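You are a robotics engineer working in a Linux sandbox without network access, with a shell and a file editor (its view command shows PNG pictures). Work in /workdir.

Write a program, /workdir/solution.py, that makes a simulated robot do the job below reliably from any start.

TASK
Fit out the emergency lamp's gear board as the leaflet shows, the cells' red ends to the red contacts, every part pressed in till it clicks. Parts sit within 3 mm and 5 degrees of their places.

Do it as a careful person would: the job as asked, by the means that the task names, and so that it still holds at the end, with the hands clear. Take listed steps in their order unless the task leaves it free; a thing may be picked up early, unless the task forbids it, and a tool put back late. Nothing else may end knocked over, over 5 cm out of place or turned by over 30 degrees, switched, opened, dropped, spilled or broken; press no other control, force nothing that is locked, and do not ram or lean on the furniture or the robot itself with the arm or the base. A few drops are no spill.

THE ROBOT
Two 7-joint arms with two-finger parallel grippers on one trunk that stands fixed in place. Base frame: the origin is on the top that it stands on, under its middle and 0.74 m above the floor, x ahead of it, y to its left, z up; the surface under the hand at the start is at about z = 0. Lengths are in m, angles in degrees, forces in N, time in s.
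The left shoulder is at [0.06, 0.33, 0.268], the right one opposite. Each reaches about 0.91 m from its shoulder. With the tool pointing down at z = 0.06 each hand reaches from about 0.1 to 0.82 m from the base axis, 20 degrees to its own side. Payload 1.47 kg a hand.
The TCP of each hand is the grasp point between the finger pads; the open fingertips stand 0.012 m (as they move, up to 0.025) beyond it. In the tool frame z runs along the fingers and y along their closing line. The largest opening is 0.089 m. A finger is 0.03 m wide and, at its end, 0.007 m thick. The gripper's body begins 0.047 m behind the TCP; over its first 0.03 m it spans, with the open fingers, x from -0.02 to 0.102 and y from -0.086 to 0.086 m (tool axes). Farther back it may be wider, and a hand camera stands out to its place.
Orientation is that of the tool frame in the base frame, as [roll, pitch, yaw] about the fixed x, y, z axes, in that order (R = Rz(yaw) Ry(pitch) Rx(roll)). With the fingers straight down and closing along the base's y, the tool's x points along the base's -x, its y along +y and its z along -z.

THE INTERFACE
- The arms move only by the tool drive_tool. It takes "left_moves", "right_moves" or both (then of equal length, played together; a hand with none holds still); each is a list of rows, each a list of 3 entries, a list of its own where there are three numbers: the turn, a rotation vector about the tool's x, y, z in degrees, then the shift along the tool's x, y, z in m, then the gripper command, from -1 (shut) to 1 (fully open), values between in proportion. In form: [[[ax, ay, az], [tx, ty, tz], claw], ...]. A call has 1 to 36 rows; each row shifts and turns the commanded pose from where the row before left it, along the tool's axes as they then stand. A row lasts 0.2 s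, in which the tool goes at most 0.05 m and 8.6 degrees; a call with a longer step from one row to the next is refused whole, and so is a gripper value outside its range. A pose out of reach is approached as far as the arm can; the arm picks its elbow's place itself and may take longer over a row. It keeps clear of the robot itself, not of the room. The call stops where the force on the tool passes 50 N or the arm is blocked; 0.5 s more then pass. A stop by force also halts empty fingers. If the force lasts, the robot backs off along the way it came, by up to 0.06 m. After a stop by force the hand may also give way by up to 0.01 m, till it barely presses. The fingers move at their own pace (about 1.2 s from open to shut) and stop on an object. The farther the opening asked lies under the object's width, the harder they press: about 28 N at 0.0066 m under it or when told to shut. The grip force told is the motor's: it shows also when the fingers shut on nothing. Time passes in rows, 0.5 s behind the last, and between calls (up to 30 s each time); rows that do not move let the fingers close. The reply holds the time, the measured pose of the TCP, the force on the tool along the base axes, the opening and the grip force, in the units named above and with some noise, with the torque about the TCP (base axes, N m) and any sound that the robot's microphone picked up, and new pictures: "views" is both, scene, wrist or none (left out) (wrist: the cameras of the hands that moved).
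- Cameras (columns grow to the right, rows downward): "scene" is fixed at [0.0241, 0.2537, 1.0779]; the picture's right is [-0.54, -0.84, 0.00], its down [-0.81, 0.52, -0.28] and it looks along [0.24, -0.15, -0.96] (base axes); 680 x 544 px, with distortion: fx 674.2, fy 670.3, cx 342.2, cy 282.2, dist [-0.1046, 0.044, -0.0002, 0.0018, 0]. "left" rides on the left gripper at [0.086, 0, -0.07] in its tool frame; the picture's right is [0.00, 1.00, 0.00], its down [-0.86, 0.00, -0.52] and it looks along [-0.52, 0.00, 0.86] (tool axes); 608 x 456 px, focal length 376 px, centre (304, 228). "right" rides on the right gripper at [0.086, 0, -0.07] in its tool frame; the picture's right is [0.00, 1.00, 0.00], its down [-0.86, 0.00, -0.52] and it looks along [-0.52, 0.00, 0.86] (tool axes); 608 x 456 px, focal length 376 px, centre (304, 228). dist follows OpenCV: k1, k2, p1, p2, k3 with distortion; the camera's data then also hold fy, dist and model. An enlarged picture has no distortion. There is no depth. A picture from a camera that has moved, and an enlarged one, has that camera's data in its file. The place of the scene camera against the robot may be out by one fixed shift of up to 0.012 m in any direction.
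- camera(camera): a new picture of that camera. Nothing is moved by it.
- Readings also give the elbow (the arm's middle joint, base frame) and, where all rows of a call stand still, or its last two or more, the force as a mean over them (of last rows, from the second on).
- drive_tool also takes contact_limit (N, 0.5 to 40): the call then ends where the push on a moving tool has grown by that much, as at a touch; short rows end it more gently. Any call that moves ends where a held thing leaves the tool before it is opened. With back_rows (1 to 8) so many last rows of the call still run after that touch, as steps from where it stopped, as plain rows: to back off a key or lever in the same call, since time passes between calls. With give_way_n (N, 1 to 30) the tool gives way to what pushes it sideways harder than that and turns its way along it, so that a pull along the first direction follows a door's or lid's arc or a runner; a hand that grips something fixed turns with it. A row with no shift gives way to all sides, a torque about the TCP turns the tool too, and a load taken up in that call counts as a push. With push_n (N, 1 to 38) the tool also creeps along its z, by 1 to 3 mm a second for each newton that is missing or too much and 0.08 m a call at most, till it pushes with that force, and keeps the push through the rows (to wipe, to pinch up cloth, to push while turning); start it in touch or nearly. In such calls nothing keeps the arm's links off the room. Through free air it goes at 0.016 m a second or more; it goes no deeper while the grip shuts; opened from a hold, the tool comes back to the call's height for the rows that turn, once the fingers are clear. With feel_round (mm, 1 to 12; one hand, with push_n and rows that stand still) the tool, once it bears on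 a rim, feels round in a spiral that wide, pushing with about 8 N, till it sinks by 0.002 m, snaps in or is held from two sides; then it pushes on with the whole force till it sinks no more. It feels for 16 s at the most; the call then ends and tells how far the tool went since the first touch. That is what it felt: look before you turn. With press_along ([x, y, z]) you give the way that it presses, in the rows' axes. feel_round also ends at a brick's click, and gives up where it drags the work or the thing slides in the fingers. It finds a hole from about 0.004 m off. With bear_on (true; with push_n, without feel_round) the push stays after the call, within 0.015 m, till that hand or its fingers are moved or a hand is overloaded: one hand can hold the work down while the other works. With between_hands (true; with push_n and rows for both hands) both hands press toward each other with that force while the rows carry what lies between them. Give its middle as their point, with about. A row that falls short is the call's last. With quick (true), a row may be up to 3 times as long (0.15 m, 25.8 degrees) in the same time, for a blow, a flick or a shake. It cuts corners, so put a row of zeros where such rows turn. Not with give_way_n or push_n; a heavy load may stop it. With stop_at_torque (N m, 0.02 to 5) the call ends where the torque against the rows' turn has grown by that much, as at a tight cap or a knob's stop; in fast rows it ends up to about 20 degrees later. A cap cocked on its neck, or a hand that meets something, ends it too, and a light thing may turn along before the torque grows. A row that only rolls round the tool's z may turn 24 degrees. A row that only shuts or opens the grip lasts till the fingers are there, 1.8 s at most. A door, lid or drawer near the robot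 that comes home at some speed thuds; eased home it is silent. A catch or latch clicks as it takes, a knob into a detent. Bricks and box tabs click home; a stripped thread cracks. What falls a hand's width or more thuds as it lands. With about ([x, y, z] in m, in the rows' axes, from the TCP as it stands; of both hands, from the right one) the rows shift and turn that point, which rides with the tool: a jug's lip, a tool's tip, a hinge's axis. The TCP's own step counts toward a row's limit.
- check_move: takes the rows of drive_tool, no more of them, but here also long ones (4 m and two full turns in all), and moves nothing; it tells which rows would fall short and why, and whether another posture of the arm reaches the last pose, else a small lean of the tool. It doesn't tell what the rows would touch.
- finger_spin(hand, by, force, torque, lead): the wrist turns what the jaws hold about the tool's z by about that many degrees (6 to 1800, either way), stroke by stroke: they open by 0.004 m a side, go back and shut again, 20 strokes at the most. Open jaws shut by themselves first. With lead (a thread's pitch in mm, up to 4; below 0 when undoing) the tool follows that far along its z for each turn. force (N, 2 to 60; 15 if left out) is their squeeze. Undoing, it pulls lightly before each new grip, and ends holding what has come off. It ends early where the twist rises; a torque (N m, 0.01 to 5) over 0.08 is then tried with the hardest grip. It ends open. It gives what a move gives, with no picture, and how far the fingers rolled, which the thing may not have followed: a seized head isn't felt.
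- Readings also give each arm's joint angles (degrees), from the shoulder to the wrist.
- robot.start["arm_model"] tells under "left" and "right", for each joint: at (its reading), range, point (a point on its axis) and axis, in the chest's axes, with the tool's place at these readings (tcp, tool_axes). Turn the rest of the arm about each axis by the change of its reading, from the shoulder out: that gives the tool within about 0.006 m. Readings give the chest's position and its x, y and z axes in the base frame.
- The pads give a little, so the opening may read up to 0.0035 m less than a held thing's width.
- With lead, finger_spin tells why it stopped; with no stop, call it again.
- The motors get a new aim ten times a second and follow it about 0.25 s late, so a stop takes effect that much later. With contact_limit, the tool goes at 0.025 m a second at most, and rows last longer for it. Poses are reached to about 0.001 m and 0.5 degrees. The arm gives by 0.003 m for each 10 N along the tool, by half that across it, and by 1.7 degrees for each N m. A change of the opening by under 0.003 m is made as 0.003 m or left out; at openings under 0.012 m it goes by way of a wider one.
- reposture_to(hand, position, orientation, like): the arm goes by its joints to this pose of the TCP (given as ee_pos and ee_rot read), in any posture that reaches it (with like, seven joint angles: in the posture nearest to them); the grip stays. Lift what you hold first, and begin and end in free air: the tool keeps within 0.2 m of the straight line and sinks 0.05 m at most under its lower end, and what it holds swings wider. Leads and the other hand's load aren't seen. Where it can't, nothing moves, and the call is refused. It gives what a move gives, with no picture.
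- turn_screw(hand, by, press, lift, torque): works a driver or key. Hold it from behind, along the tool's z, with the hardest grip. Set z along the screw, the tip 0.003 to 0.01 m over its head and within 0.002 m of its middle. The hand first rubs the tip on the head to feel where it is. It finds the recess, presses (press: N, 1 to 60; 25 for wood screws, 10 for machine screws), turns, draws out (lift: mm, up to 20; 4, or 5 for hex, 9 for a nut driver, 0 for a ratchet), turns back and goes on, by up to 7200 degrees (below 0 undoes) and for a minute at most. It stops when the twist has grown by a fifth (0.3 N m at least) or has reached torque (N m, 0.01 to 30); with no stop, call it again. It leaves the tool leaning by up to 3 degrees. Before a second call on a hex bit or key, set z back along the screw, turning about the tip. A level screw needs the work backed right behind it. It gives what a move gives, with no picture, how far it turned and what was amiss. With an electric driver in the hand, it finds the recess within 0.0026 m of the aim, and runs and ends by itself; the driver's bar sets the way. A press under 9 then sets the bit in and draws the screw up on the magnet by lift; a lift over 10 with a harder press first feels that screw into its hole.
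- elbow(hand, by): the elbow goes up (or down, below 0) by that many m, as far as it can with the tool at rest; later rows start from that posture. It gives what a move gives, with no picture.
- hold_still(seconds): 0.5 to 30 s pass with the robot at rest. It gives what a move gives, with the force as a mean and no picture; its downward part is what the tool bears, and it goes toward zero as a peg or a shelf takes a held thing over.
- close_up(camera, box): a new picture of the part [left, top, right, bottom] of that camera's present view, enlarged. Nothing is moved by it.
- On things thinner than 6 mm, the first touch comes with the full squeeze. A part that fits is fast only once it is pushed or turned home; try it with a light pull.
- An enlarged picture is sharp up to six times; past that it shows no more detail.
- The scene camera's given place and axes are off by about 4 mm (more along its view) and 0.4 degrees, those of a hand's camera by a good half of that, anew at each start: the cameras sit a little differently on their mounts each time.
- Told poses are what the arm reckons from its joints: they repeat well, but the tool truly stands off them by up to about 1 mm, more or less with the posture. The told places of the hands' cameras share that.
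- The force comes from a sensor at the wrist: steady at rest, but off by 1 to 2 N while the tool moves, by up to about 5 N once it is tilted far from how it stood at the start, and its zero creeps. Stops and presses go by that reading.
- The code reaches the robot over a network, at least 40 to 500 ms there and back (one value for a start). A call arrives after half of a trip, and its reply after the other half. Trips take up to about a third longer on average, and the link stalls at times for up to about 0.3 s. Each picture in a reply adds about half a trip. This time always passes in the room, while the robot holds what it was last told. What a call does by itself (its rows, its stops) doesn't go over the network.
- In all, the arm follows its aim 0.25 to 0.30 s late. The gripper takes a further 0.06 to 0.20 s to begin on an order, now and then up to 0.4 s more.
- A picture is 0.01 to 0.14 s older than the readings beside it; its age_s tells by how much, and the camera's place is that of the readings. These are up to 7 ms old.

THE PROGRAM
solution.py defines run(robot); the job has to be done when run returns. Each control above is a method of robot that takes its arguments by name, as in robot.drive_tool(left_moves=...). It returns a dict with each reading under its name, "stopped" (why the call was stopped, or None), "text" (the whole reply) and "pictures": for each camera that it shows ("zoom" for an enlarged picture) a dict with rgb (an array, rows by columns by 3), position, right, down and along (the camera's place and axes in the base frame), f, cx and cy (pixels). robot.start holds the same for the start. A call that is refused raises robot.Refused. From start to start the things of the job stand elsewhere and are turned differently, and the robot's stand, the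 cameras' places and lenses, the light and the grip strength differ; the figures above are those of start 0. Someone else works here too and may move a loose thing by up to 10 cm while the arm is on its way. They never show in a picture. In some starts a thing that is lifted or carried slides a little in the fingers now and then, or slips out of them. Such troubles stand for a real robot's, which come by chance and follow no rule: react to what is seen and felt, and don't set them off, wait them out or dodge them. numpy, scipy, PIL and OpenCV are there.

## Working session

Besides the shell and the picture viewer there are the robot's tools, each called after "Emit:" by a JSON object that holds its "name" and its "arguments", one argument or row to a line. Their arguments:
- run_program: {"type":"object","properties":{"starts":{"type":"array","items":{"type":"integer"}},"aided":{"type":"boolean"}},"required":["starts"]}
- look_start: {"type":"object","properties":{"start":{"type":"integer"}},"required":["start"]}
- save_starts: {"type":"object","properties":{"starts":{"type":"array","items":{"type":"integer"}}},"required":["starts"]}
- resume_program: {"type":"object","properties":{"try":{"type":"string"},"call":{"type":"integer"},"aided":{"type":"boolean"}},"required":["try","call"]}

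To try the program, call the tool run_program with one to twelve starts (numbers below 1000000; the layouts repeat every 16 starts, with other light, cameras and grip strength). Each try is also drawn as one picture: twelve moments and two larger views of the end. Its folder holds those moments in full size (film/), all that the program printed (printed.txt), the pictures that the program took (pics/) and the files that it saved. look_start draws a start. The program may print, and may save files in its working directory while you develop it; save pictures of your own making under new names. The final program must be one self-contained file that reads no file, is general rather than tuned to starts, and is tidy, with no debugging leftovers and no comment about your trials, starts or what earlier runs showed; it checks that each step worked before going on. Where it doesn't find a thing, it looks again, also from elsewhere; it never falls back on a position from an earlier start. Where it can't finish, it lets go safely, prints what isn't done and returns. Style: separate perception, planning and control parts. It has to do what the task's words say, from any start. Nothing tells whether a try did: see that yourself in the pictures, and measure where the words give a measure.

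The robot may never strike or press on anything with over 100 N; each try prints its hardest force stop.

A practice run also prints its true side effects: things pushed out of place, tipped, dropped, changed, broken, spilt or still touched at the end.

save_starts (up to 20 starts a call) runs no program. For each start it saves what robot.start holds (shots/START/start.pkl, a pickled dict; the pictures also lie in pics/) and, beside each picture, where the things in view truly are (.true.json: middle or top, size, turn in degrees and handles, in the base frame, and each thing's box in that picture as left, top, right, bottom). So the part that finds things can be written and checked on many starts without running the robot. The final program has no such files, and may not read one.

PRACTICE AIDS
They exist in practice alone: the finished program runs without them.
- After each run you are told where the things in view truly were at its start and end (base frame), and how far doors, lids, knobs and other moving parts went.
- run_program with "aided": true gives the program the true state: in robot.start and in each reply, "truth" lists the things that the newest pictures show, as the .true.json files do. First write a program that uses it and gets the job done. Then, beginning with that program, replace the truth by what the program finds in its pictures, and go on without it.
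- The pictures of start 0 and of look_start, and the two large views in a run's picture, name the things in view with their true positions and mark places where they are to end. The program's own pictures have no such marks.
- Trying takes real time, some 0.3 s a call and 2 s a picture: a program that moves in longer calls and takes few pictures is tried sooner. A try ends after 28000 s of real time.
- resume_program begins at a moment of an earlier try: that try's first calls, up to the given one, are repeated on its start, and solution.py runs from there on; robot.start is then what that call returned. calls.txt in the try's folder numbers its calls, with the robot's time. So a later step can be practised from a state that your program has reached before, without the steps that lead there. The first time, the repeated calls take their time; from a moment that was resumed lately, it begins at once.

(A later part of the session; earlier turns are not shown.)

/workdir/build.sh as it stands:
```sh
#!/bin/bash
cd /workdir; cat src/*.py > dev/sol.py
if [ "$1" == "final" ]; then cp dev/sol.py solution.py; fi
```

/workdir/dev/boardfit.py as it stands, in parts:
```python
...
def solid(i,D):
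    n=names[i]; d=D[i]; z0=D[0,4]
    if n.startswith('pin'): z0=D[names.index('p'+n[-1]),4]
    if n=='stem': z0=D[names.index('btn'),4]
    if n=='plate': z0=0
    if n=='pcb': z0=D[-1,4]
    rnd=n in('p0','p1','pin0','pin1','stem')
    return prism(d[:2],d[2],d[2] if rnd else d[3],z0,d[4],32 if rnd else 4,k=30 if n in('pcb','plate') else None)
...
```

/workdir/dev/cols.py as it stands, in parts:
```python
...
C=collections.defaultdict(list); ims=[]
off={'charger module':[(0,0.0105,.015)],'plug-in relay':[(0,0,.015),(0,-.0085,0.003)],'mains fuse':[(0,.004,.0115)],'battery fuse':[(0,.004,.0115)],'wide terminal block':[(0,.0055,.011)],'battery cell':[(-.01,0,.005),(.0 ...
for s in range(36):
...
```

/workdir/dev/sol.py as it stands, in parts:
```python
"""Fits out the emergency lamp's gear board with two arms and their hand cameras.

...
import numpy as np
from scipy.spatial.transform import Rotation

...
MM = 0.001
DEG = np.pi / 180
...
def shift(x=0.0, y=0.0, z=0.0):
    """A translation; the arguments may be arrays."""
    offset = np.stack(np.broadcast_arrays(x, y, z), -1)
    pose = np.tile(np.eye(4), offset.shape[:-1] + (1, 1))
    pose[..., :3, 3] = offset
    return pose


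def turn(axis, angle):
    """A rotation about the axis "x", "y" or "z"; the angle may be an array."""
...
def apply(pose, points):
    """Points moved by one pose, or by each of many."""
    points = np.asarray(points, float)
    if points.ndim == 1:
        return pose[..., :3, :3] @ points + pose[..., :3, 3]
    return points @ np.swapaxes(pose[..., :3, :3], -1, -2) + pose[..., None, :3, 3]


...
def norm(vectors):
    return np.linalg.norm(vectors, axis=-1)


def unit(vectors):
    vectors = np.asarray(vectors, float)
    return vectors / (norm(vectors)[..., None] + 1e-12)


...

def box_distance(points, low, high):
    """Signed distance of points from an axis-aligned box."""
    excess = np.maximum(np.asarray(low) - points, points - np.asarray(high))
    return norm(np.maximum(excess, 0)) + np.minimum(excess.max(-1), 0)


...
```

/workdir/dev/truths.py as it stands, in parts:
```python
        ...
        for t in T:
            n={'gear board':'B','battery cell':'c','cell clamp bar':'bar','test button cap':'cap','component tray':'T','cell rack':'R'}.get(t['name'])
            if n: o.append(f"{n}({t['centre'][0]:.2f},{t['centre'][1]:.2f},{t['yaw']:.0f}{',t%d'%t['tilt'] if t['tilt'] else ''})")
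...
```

View /workdir/pics/a.png

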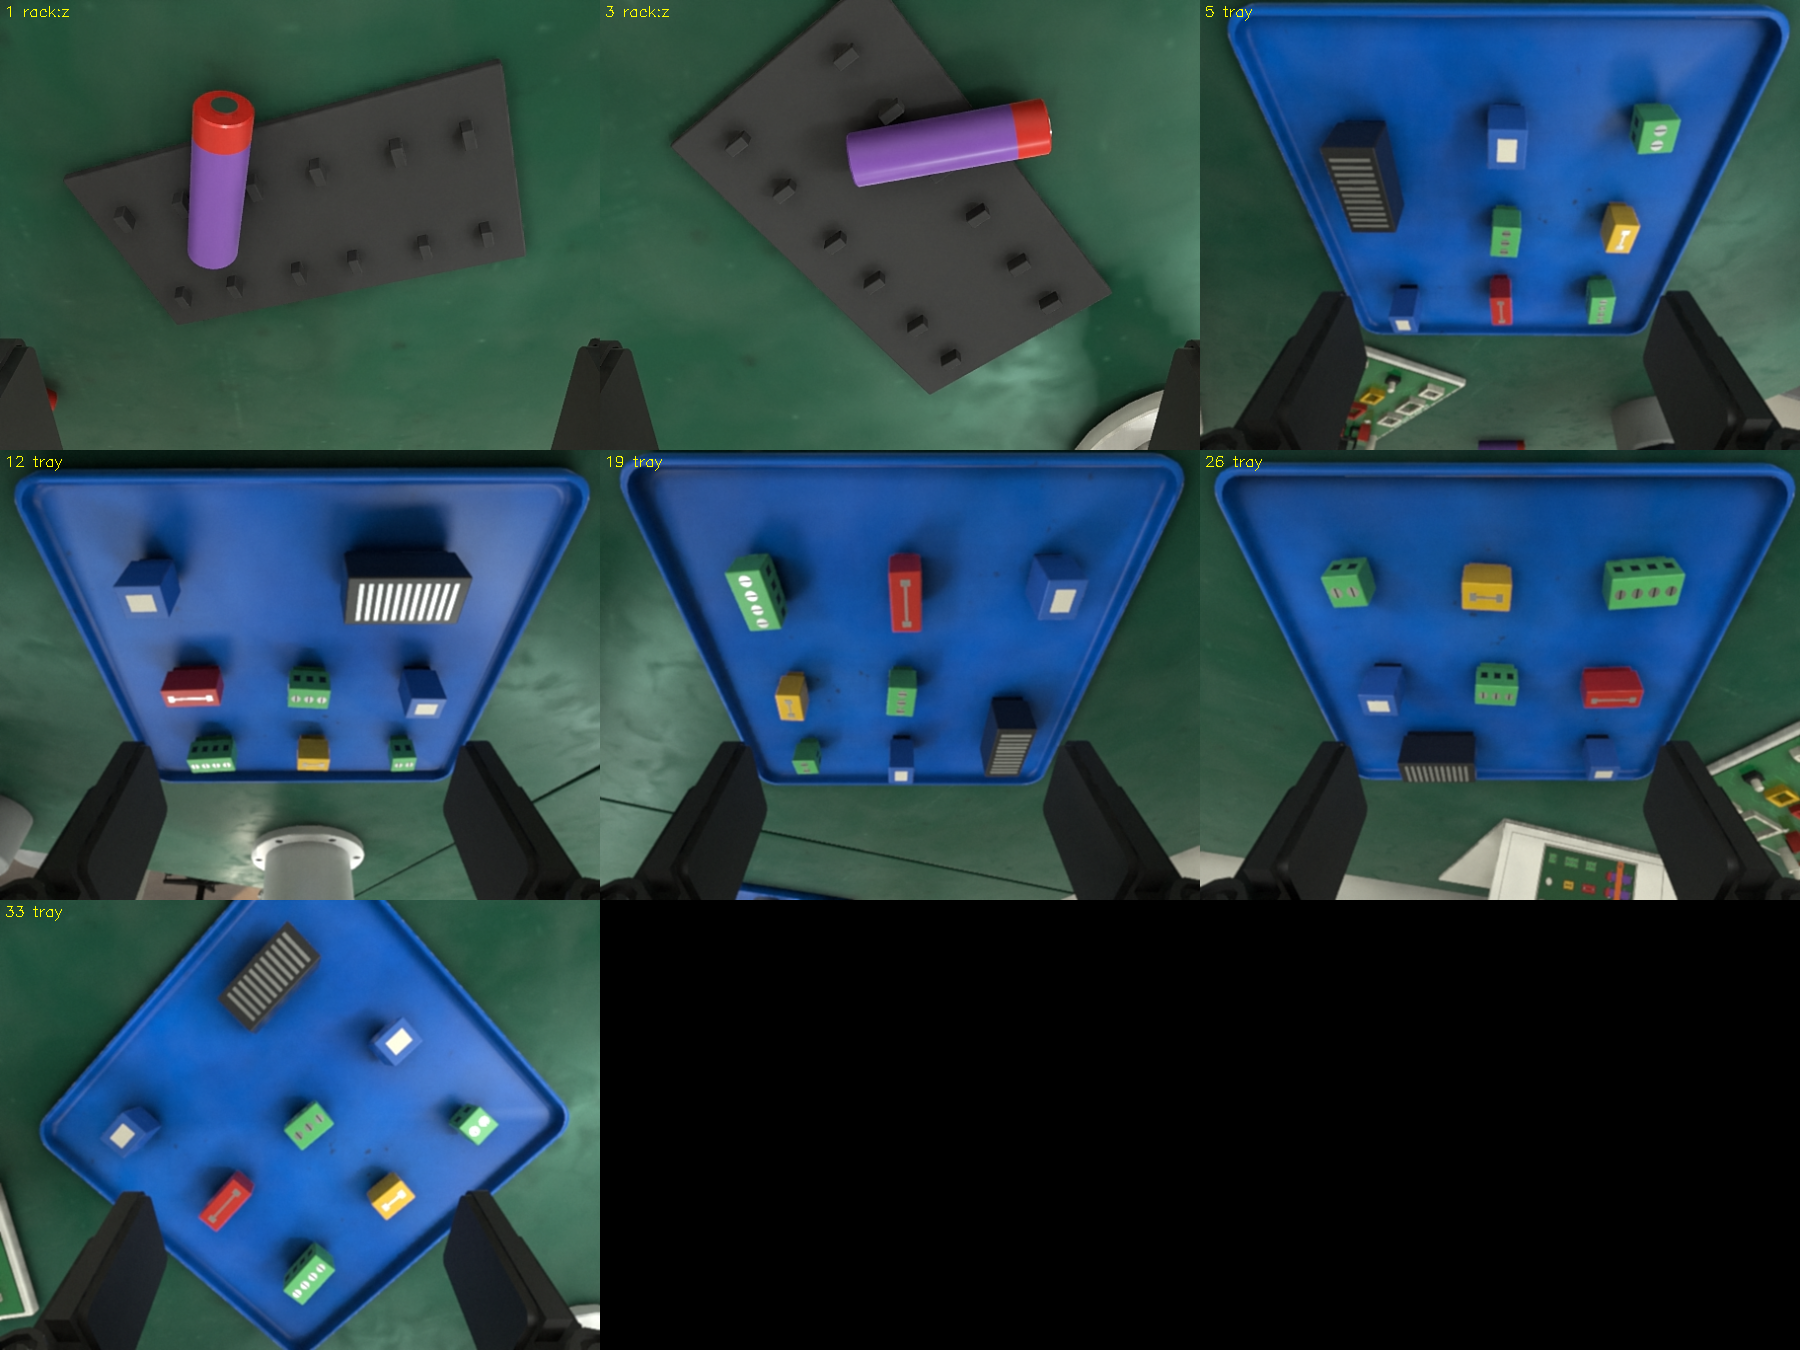

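View /workdir/pics/b.png

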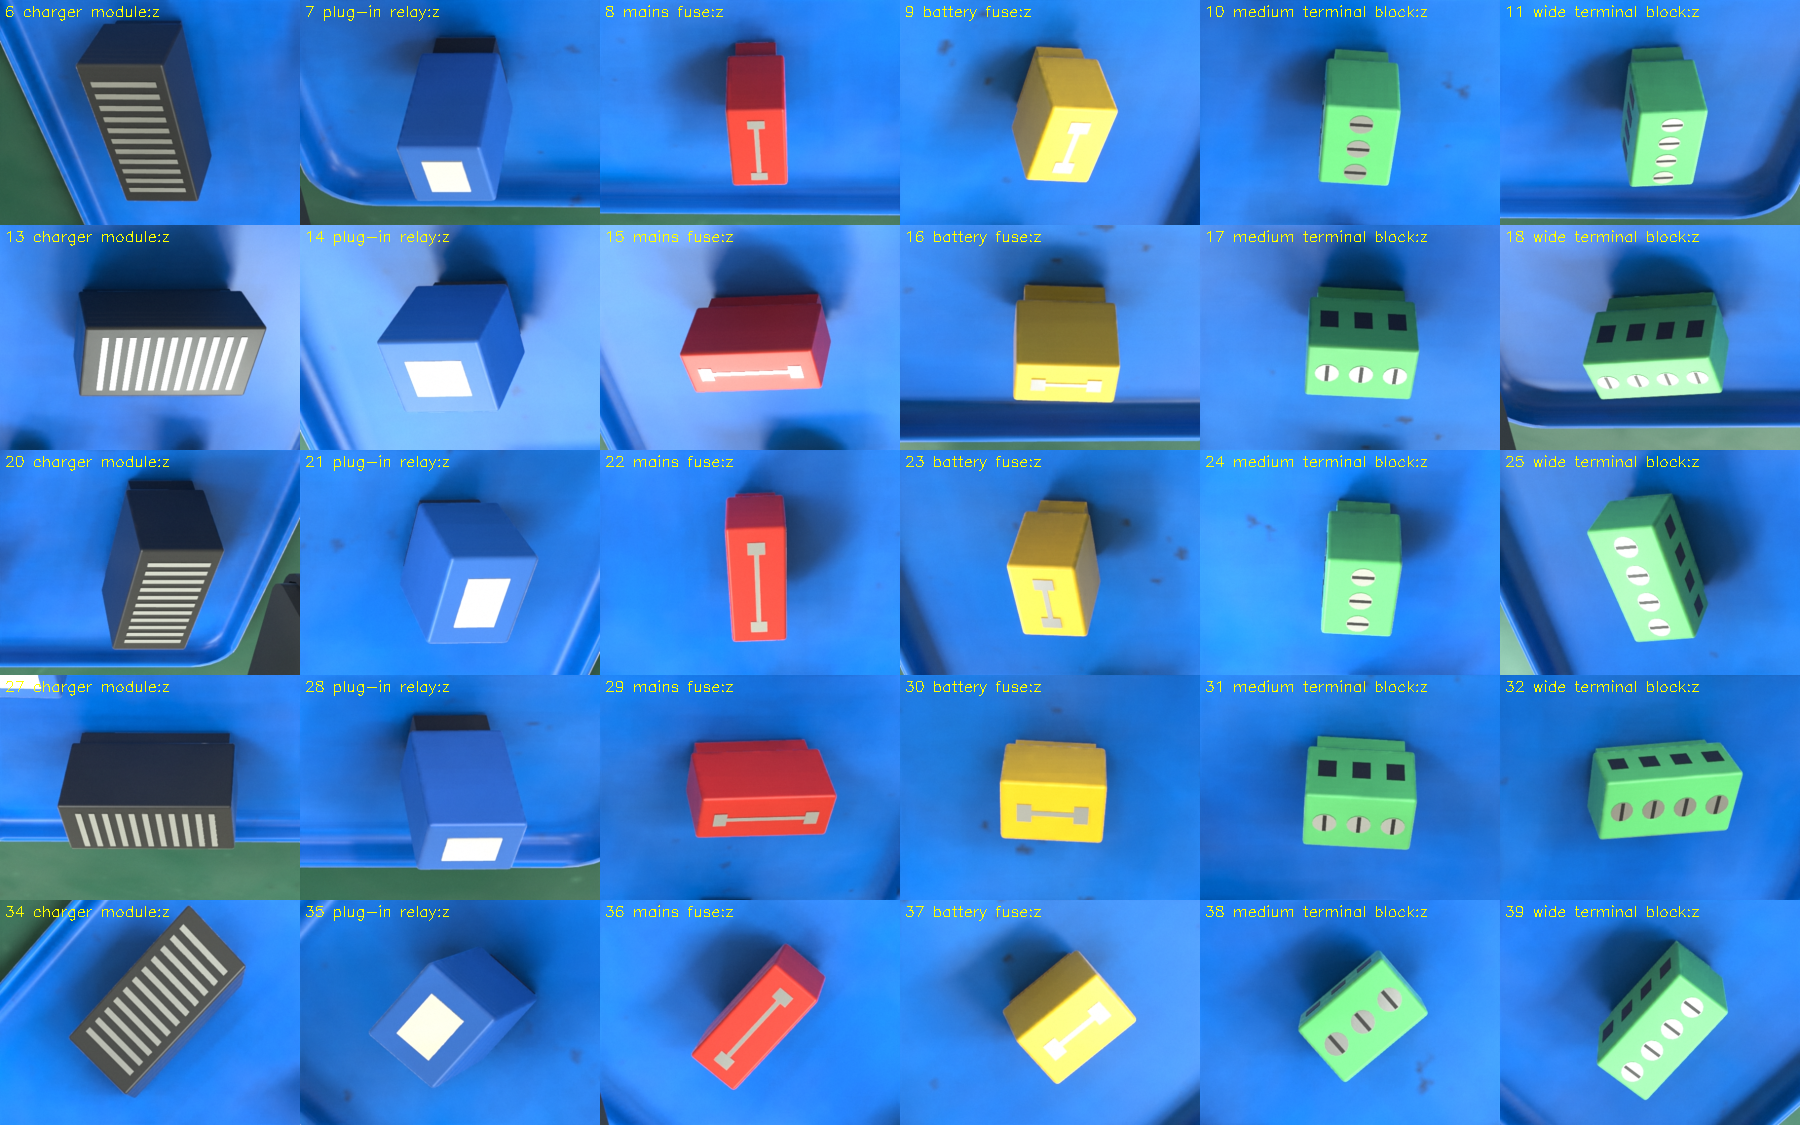

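```bash
cd /workdir && python3 - <<'E'
s=open('src/10_geometry.py').read()
s=s[:s.index('def box_distance')]
s=s.replace("from scipy.spatial.transform import Rotation","from scipy.spatial import ConvexHull\nfrom scipy.spatial.transform import Rotation")
s+='''class Solid:
    """A convex piece in one colour. A mark is a thin piece on a ground of another colour."""

    def __init__(self, corners, colour=None, ground=None):
        self.corners, self.colour, self.ground = np.asarray(corners, float), colour, ground
        self.hull = ConvexHull(self.corners)
        self.planes = np.unique(self.hull.equations.round(6), axis=0)

    def moved(self, pose):
        return Solid(apply(pose, self.corners), self.colour, self.ground)

    def distance(self, points):
        """Signed distance of points from the piece, taken a little short near its corners."""
        return (points @ self.planes[:, :3].T + self.planes[:, 3]).max(-1)

    def hides(self, eye, points, inset=0.0):
        """Whether the piece lies between the eye and each point."""
        slope = (points - eye) @ self.planes[:, :3].T + 1e-12
        crossing = -(self.planes[:, :3] @ eye + self.planes[:, 3] + inset) / slope
        return np.where(slope < 0, crossing, 0).max(-1) < np.where(slope > 0, crossing, 1).min(-1).clip(max=1)

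    def edges(self, spacing):
        """Rows of point, direction and the two face normals, along all edges."""
        rows = []
        for face, neighbours in enumerate(self.hull.neighbors):
            for k, other in enumerate(neighbours):
                normals = self.hull.equations[[face, other], :3]
                if face < other and normals[0] @ normals[1] < 0.9999:
                    start, end = self.corners[np.delete(self.hull.simplices[face], k)]
                    count = int(round(norm(end - start) / spacing + 0.3))
                    rows += [[start + (end - start) * (i + 0.5) / count, unit(end - start), *normals]
                             for i in range(count)]
        return np.reshape(rows, (-1, 4, 3))

    def spots(self, spacing):
        """Rows of point and normal, spread evenly over the faces."""
        faces = self.corners[self.hull.simplices]
        area = np.cumsum(norm(np.cross(faces[:, 1] - faces[:, 0], faces[:, 2] - faces[:, 0])) / 2)
        chosen = np.searchsorted(area, np.arange(0.5, area[-1] / spacing ** 2) * spacing ** 2)
        shares = np.random.default_rng(0).dirichlet([1, 1, 1], len(chosen))
        return np.stack([np.einsum("nk,nki->ni", shares, faces[chosen]), self.hull.equations[chosen, :3]], 1)


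def block(x, y, length, width, bottom, top, colour=None, ground=None, bevel=0.0):
    """A box, with its measures in millimetres."""
    half = np.array([length, width, top - bottom]) / 2 - bevel * (1 - np.eye(3))
    corners = (np.array(list(itertools.product((-1, 1), repeat=3)))[:, None] * half).reshape(-1, 3)
    return Solid(np.unique(corners + [x, y, (top + bottom) / 2], axis=0) * MM, colour, ground)


def turned(x, y, profile, colour=None, ground=None, facets=24):
    """An upright round piece with a profile of (height, diameter) pairs, in millimetres."""
    angles = np.arange(facets) * 2 * np.pi / facets
    corners = [[x + d / 2 * np.cos(a), y + d / 2 * np.sin(a), z] for z, d in profile for a in angles]
    return Solid(np.array(corners) * MM, colour, ground)


'''
open('src/10_geometry.py','w').write(s)
E
cat > src/20_product.py <<'E'
# =============================================================================
# The product: the parts, the board, and the leaflet's steps
# =============================================================================

COLOURS = {
    "purple": (135, 80, 180), "red": (205, 45, 40), "orange": (230, 120, 40), "yellow": (225, 180, 35),
    "blue": (40, 85, 175), "mint": (95, 190, 110), "green": (35, 100, 50),
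    "white": (200, 198, 185), "grey": (160, 160, 152), "black": (40, 40, 42),
}
BOARD_TOP = 11.0
PRINT = 0.05
HALF_TURNS = turn("z", np.array([0, np.pi]))
ON_SIDE, ON_END, UPSIDE_DOWN = turn("x", np.pi / 2), turn("y", np.pi / 2), turn("x", np.pi)


class Shape:
    """A rigid thing made of convex pieces, with samples of its edges and its coloured faces."""

    def __init__(self, solids, spacing=1.5 * MM):
        self.solids = solids
        self.corners = np.vstack([solid.corners for solid in solids])
        self.size = np.ptp(self.corners, axis=0)
        self.radius = norm(self.corners).max()
        edges = [solid.edges(spacing) for solid in solids]
        self.edges = np.vstack(edges)
        self.edge_owner = np.repeat(np.arange(len(solids)), [len(rows) for rows in edges])
        spots = [self._open_spots(solid, 2 * spacing) for solid in solids]
        self.spots = np.vstack(spots)
        self.spot_colours = np.repeat([solid.colour for solid in solids], [len(rows) for rows in spots])

    def _open_spots(self, solid, spacing):
        """Spots of a piece that no other piece covers; fine print has none."""
        spots = solid.spots(spacing)
        if solid.ground and np.sort(np.ptp(solid.corners, axis=0))[1] < 6 * MM:
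            return spots[:0]
        for other in self.solids:
            if other is not solid:
                spots = spots[other.distance(spots[:, 0] + 1.1 * MM * spots[:, 1] * bool(solid.ground)) > 0.7 * MM]
        return spots

    def distance(self, points):
        return np.min([solid.distance(points) for solid in self.solids if not solid.ground], 0)


@dataclass(eq=False)
class Kind:
    """A sort of part. Its frame lies in its middle, with z up as it sits on the board."""
    name: str
    shape: Shape
    seeds: tuple
    rests: tuple = (np.eye(4), ON_SIDE, ON_END, UPSIDE_DOWN)
    alike: np.ndarray = field(default_factory=lambda: HALF_TURNS)
    round_about: int = None
    grip_height: float = 11 * MM
    lead_in: float = 6 * MM
    click_travel: float = 1.2 * MM


def plug_in(name, size, colour, marks, seeds, foot_colour=None):
    """A body on a narrower plug foot; the marks are given with the top at height zero."""
    length, width, height = size
    body = block(0, 0, length, width, 6 - height / 2, height / 2, colour, bevel=0.45)
    foot = block(0, 0, length - 4, width - 4, -height / 2, 6 - height / 2, foot_colour or colour)
    return Kind(name, Shape([body, foot] + [mark.moved(shift(z=height / 2 * MM)) for mark in marks]), seeds)


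def fuse(name, length, colour):
    ends = [block(side * (length / 2 - 5), 0, 3, 4, 0, PRINT, "grey", colour) for side in (-1, 1)]
    wire = block(0, 0, length - 13, 1.2, 0, PRINT, "grey", colour)
    return plug_in(name, (length, 14, 23), colour, ends + [wire], (colour,))


def terminal_block(name, poles):
    marks = []
    for x in (np.arange(poles) - (poles - 1) / 2) * 7.5:
        marks.append(turned(x, 0, [(0, 5), (PRINT, 5)], "grey", "mint", facets=12))
        marks += [block(x, side * 8, 4, 2 * PRINT, -11.5, -6.5, "black", "mint") for side in (-1, 1)]
    return plug_in(name, (8 * poles, 16, 22), "mint", marks, ("mint",))


CHARGER = plug_in("charger module", (52, 24, 30), "black",
                  [block(x, 0, 1.6, 18, 0, PRINT, "grey", "black") for x in np.linspace(-20, 20, 11)], ("black",))
RELAY = plug_in("relay", (20, 17, 30), "blue", [block(0, 0, 12, 8.5, 0, PRINT, "grey", "blue")],
                ("grey", "blue", "black"), foot_colour="black")
MAINS_FUSE, BATTERY_FUSE = fuse("mains fuse", 32, "red"), fuse("battery fuse", 22, "yellow")
NARROW_BLOCK, MEDIUM_BLOCK, WIDE_BLOCK = (terminal_block(f"{name} terminal block", poles)
                                          for name, poles in (("narrow", 2), ("medium", 3), ("wide", 4)))
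CELL = Kind("cell", Shape([turned(0, 0, [(-32.5, 16.6), (-31.8, 18), (21, 18)], "purple").moved(ON_END),
                           turned(0, 0, [(21, 18), (31, 18), (31.7, 16.6)], "red").moved(ON_END)]),
            ("purple", "red"), rests=(np.eye(4),), alike=turn("x", np.array([0, -10, 10, -20, 20]) * DEG),
            round_about=0, grip_height=5 * MM, lead_in=15 * MM, click_travel=6 * MM)
CLAMP_BAR = Kind("clamp bar", Shape([block(0, 0, 128, 16, -4.5, 4.5, "orange")] + [
                     turned(x, 0, [(-4.5 - PRINT, 7), (4.5 + PRINT, 7)], "black", "orange", 12) for x in (-56, 56)],
                                    spacing=2 * MM),
                 ("orange",), rests=(np.eye(4), ON_SIDE), grip_height=2 * MM, lead_in=9.5 * MM)
BUTTON_CAP = Kind("button cap", Shape([turned(0, 0, [(-7, 16), (5.5, 16), (7, 13)], "white"),
                                       turned(0, 0, [(-7 - PRINT, 7), (-7, 7)], "black", "white", 12)]),
                  ("white",), rests=(np.eye(4), ON_SIDE, UPSIDE_DOWN), alike=turn("z", np.arange(12) * 30 * DEG),
                  round_about=2, grip_height=4 * MM, lead_in=7 * MM)
KINDS = (CELL, CLAMP_BAR, CHARGER, RELAY, MAINS_FUSE, BATTERY_FUSE, BUTTON_CAP, MEDIUM_BLOCK, WIDE_BLOCK, NARROW_BLOCK)


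@dataclass(eq=False)
class Seat:
    """A part's place in the board's frame, whose x runs from the cells toward the test button."""
    kind: Kind
    x: float
    y: float
    bottom: float = BOARD_TOP
    heading: float = 0.0
    socket: str = None

    @property
    def pose(self):
        height = self.bottom * MM + self.kind.shape.size[2] / 2
        return shift(self.x * MM, self.y * MM, height) @ turn("z", self.heading)


CELLS_X, CELL_ROWS, POSTS_Y, POST_TOP, BUTTON_X = -76.5, (31.5, -31.5, 0), (56, -56), 33.8, 98
SEATS = [Seat(CELL, CELLS_X, y, bottom=15) for y in CELL_ROWS] + [
    Seat(CLAMP_BAR, CELLS_X, 0, bottom=POST_TOP, heading=np.pi / 2),
    Seat(CHARGER, 12, 43.7, socket="white"),
    Seat(RELAY, 66.6, 43.7, socket="white"),
    Seat(RELAY, 103.1, 43.7, socket="white"),
    Seat(MAINS_FUSE, 0, 0, socket="red"),
    Seat(BATTERY_FUSE, 50.8, 0, socket="yellow"),
    Seat(BUTTON_CAP, BUTTON_X, 0, bottom=17),
    Seat(MEDIUM_BLOCK, 1.8, -43.8, socket="white"),
    Seat(WIDE_BLOCK, 51.4, -43.8, socket="white"),
    Seat(NARROW_BLOCK, 98, -43.8, socket="white"),
]


def board_solids():
    """The bare board: plate, circuit board, sockets, cell clips, contacts, posts and button."""
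    solids = [block(0, 0, 244, 136, 0, 9, "white", bevel=0.8), block(0, 0, 238, 130, 9, BOARD_TOP, "green", "white")]
    for seat in SEATS:
        if seat.socket:
            length, width = seat.kind.shape.size[:2] / MM + 3.4
            solids.append(block(seat.x, seat.y, length, width, BOARD_TOP, 17, seat.socket))
            solids.append(block(seat.x, seat.y, length - 5, width - 5, 17, 17 + PRINT, "hole", seat.socket))
    for y in CELL_ROWS:
        solids += [block(CELLS_X + side * 35.8, y, 3.8, 12, BOARD_TOP, 29, colour)
                   for side, colour in ((1, "red"), (-1, "black"))]
        for x in (CELLS_X - 19.5, CELLS_X + 19.5):
            solids.append(block(x, y, 6, 24, BOARD_TOP, 15, "black"))
            solids += [block(x, y + side * 11, 6, 3, 15, 23, "black") for side in (-1, 1)]
    for y in POSTS_Y:
        solids.append(turned(CELLS_X, y, [(BOARD_TOP, 11.4), (POST_TOP, 11.4)], "white", facets=16))
        solids.append(turned(CELLS_X, y, [(POST_TOP, 6.4), (42, 6.4), (43, 4.5)], "white", facets=12))
    solids.append(block(BUTTON_X, 0, 12, 12, BOARD_TOP, 17, "black"))
    solids.append(turned(BUTTON_X, 0, [(17, 6), (23, 6), (24, 4.4)], "white", facets=12))
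    return solids


BOARD = Kind("gear board", Shape(board_solids(), spacing=2.5 * MM), ("yellow",), rests=(np.eye(4),))
LEAFLET = Solid([[x, y, z] for x, z in ((0, 0), (0.193, 0), (0.193, 0.265), (0.14, 0.265)) for y in (-0.21, 0.21)])


E
./build.sh; cd dev; python3 -c "
import time; t=time.time()
from sol import *
print(time.time()-t)
for k in KINDS+(BOARD,): print(k.name,len(k.shape.edges),len(k.shape.spots),k.shape.size.round(4))
"; python3 - <<'E'
import cv2
a=cv2.imread('/workdir/shots/9/pics/000_scene.png'); b=cv2.imread('/workdir/shots/15/pics/000_scene.png')
import numpy as np
cv2.imwrite('/workdir/pics/a.png',np.hstack([a,cv2.resize(b,(a.shape[1],a.shape[0]))]))
E
```

```text
0.8799264430999756
cell 1344 445 [0.0642 0.018  0.018 ]
clamp bar 476 414 [0.128  0.016  0.0091]
charger module 1324 667 [0.052 0.024 0.03 ]
relay 496 294 [0.02  0.017 0.03 ]
mains fuse 568 294 [0.032 0.014 0.023]
battery fuse 456 220 [0.022 0.014 0.023]
button cap 432 111 [0.016 0.016 0.014]
medium terminal block 656 225 [0.024  0.0161 0.022 ]
wide terminal block 796 274 [0.032  0.0161 0.022 ]
narrow terminal block 504 169 [0.016  0.0161 0.022 ]
gear board 4932 3337 [0.244 0.136 0.043]
```

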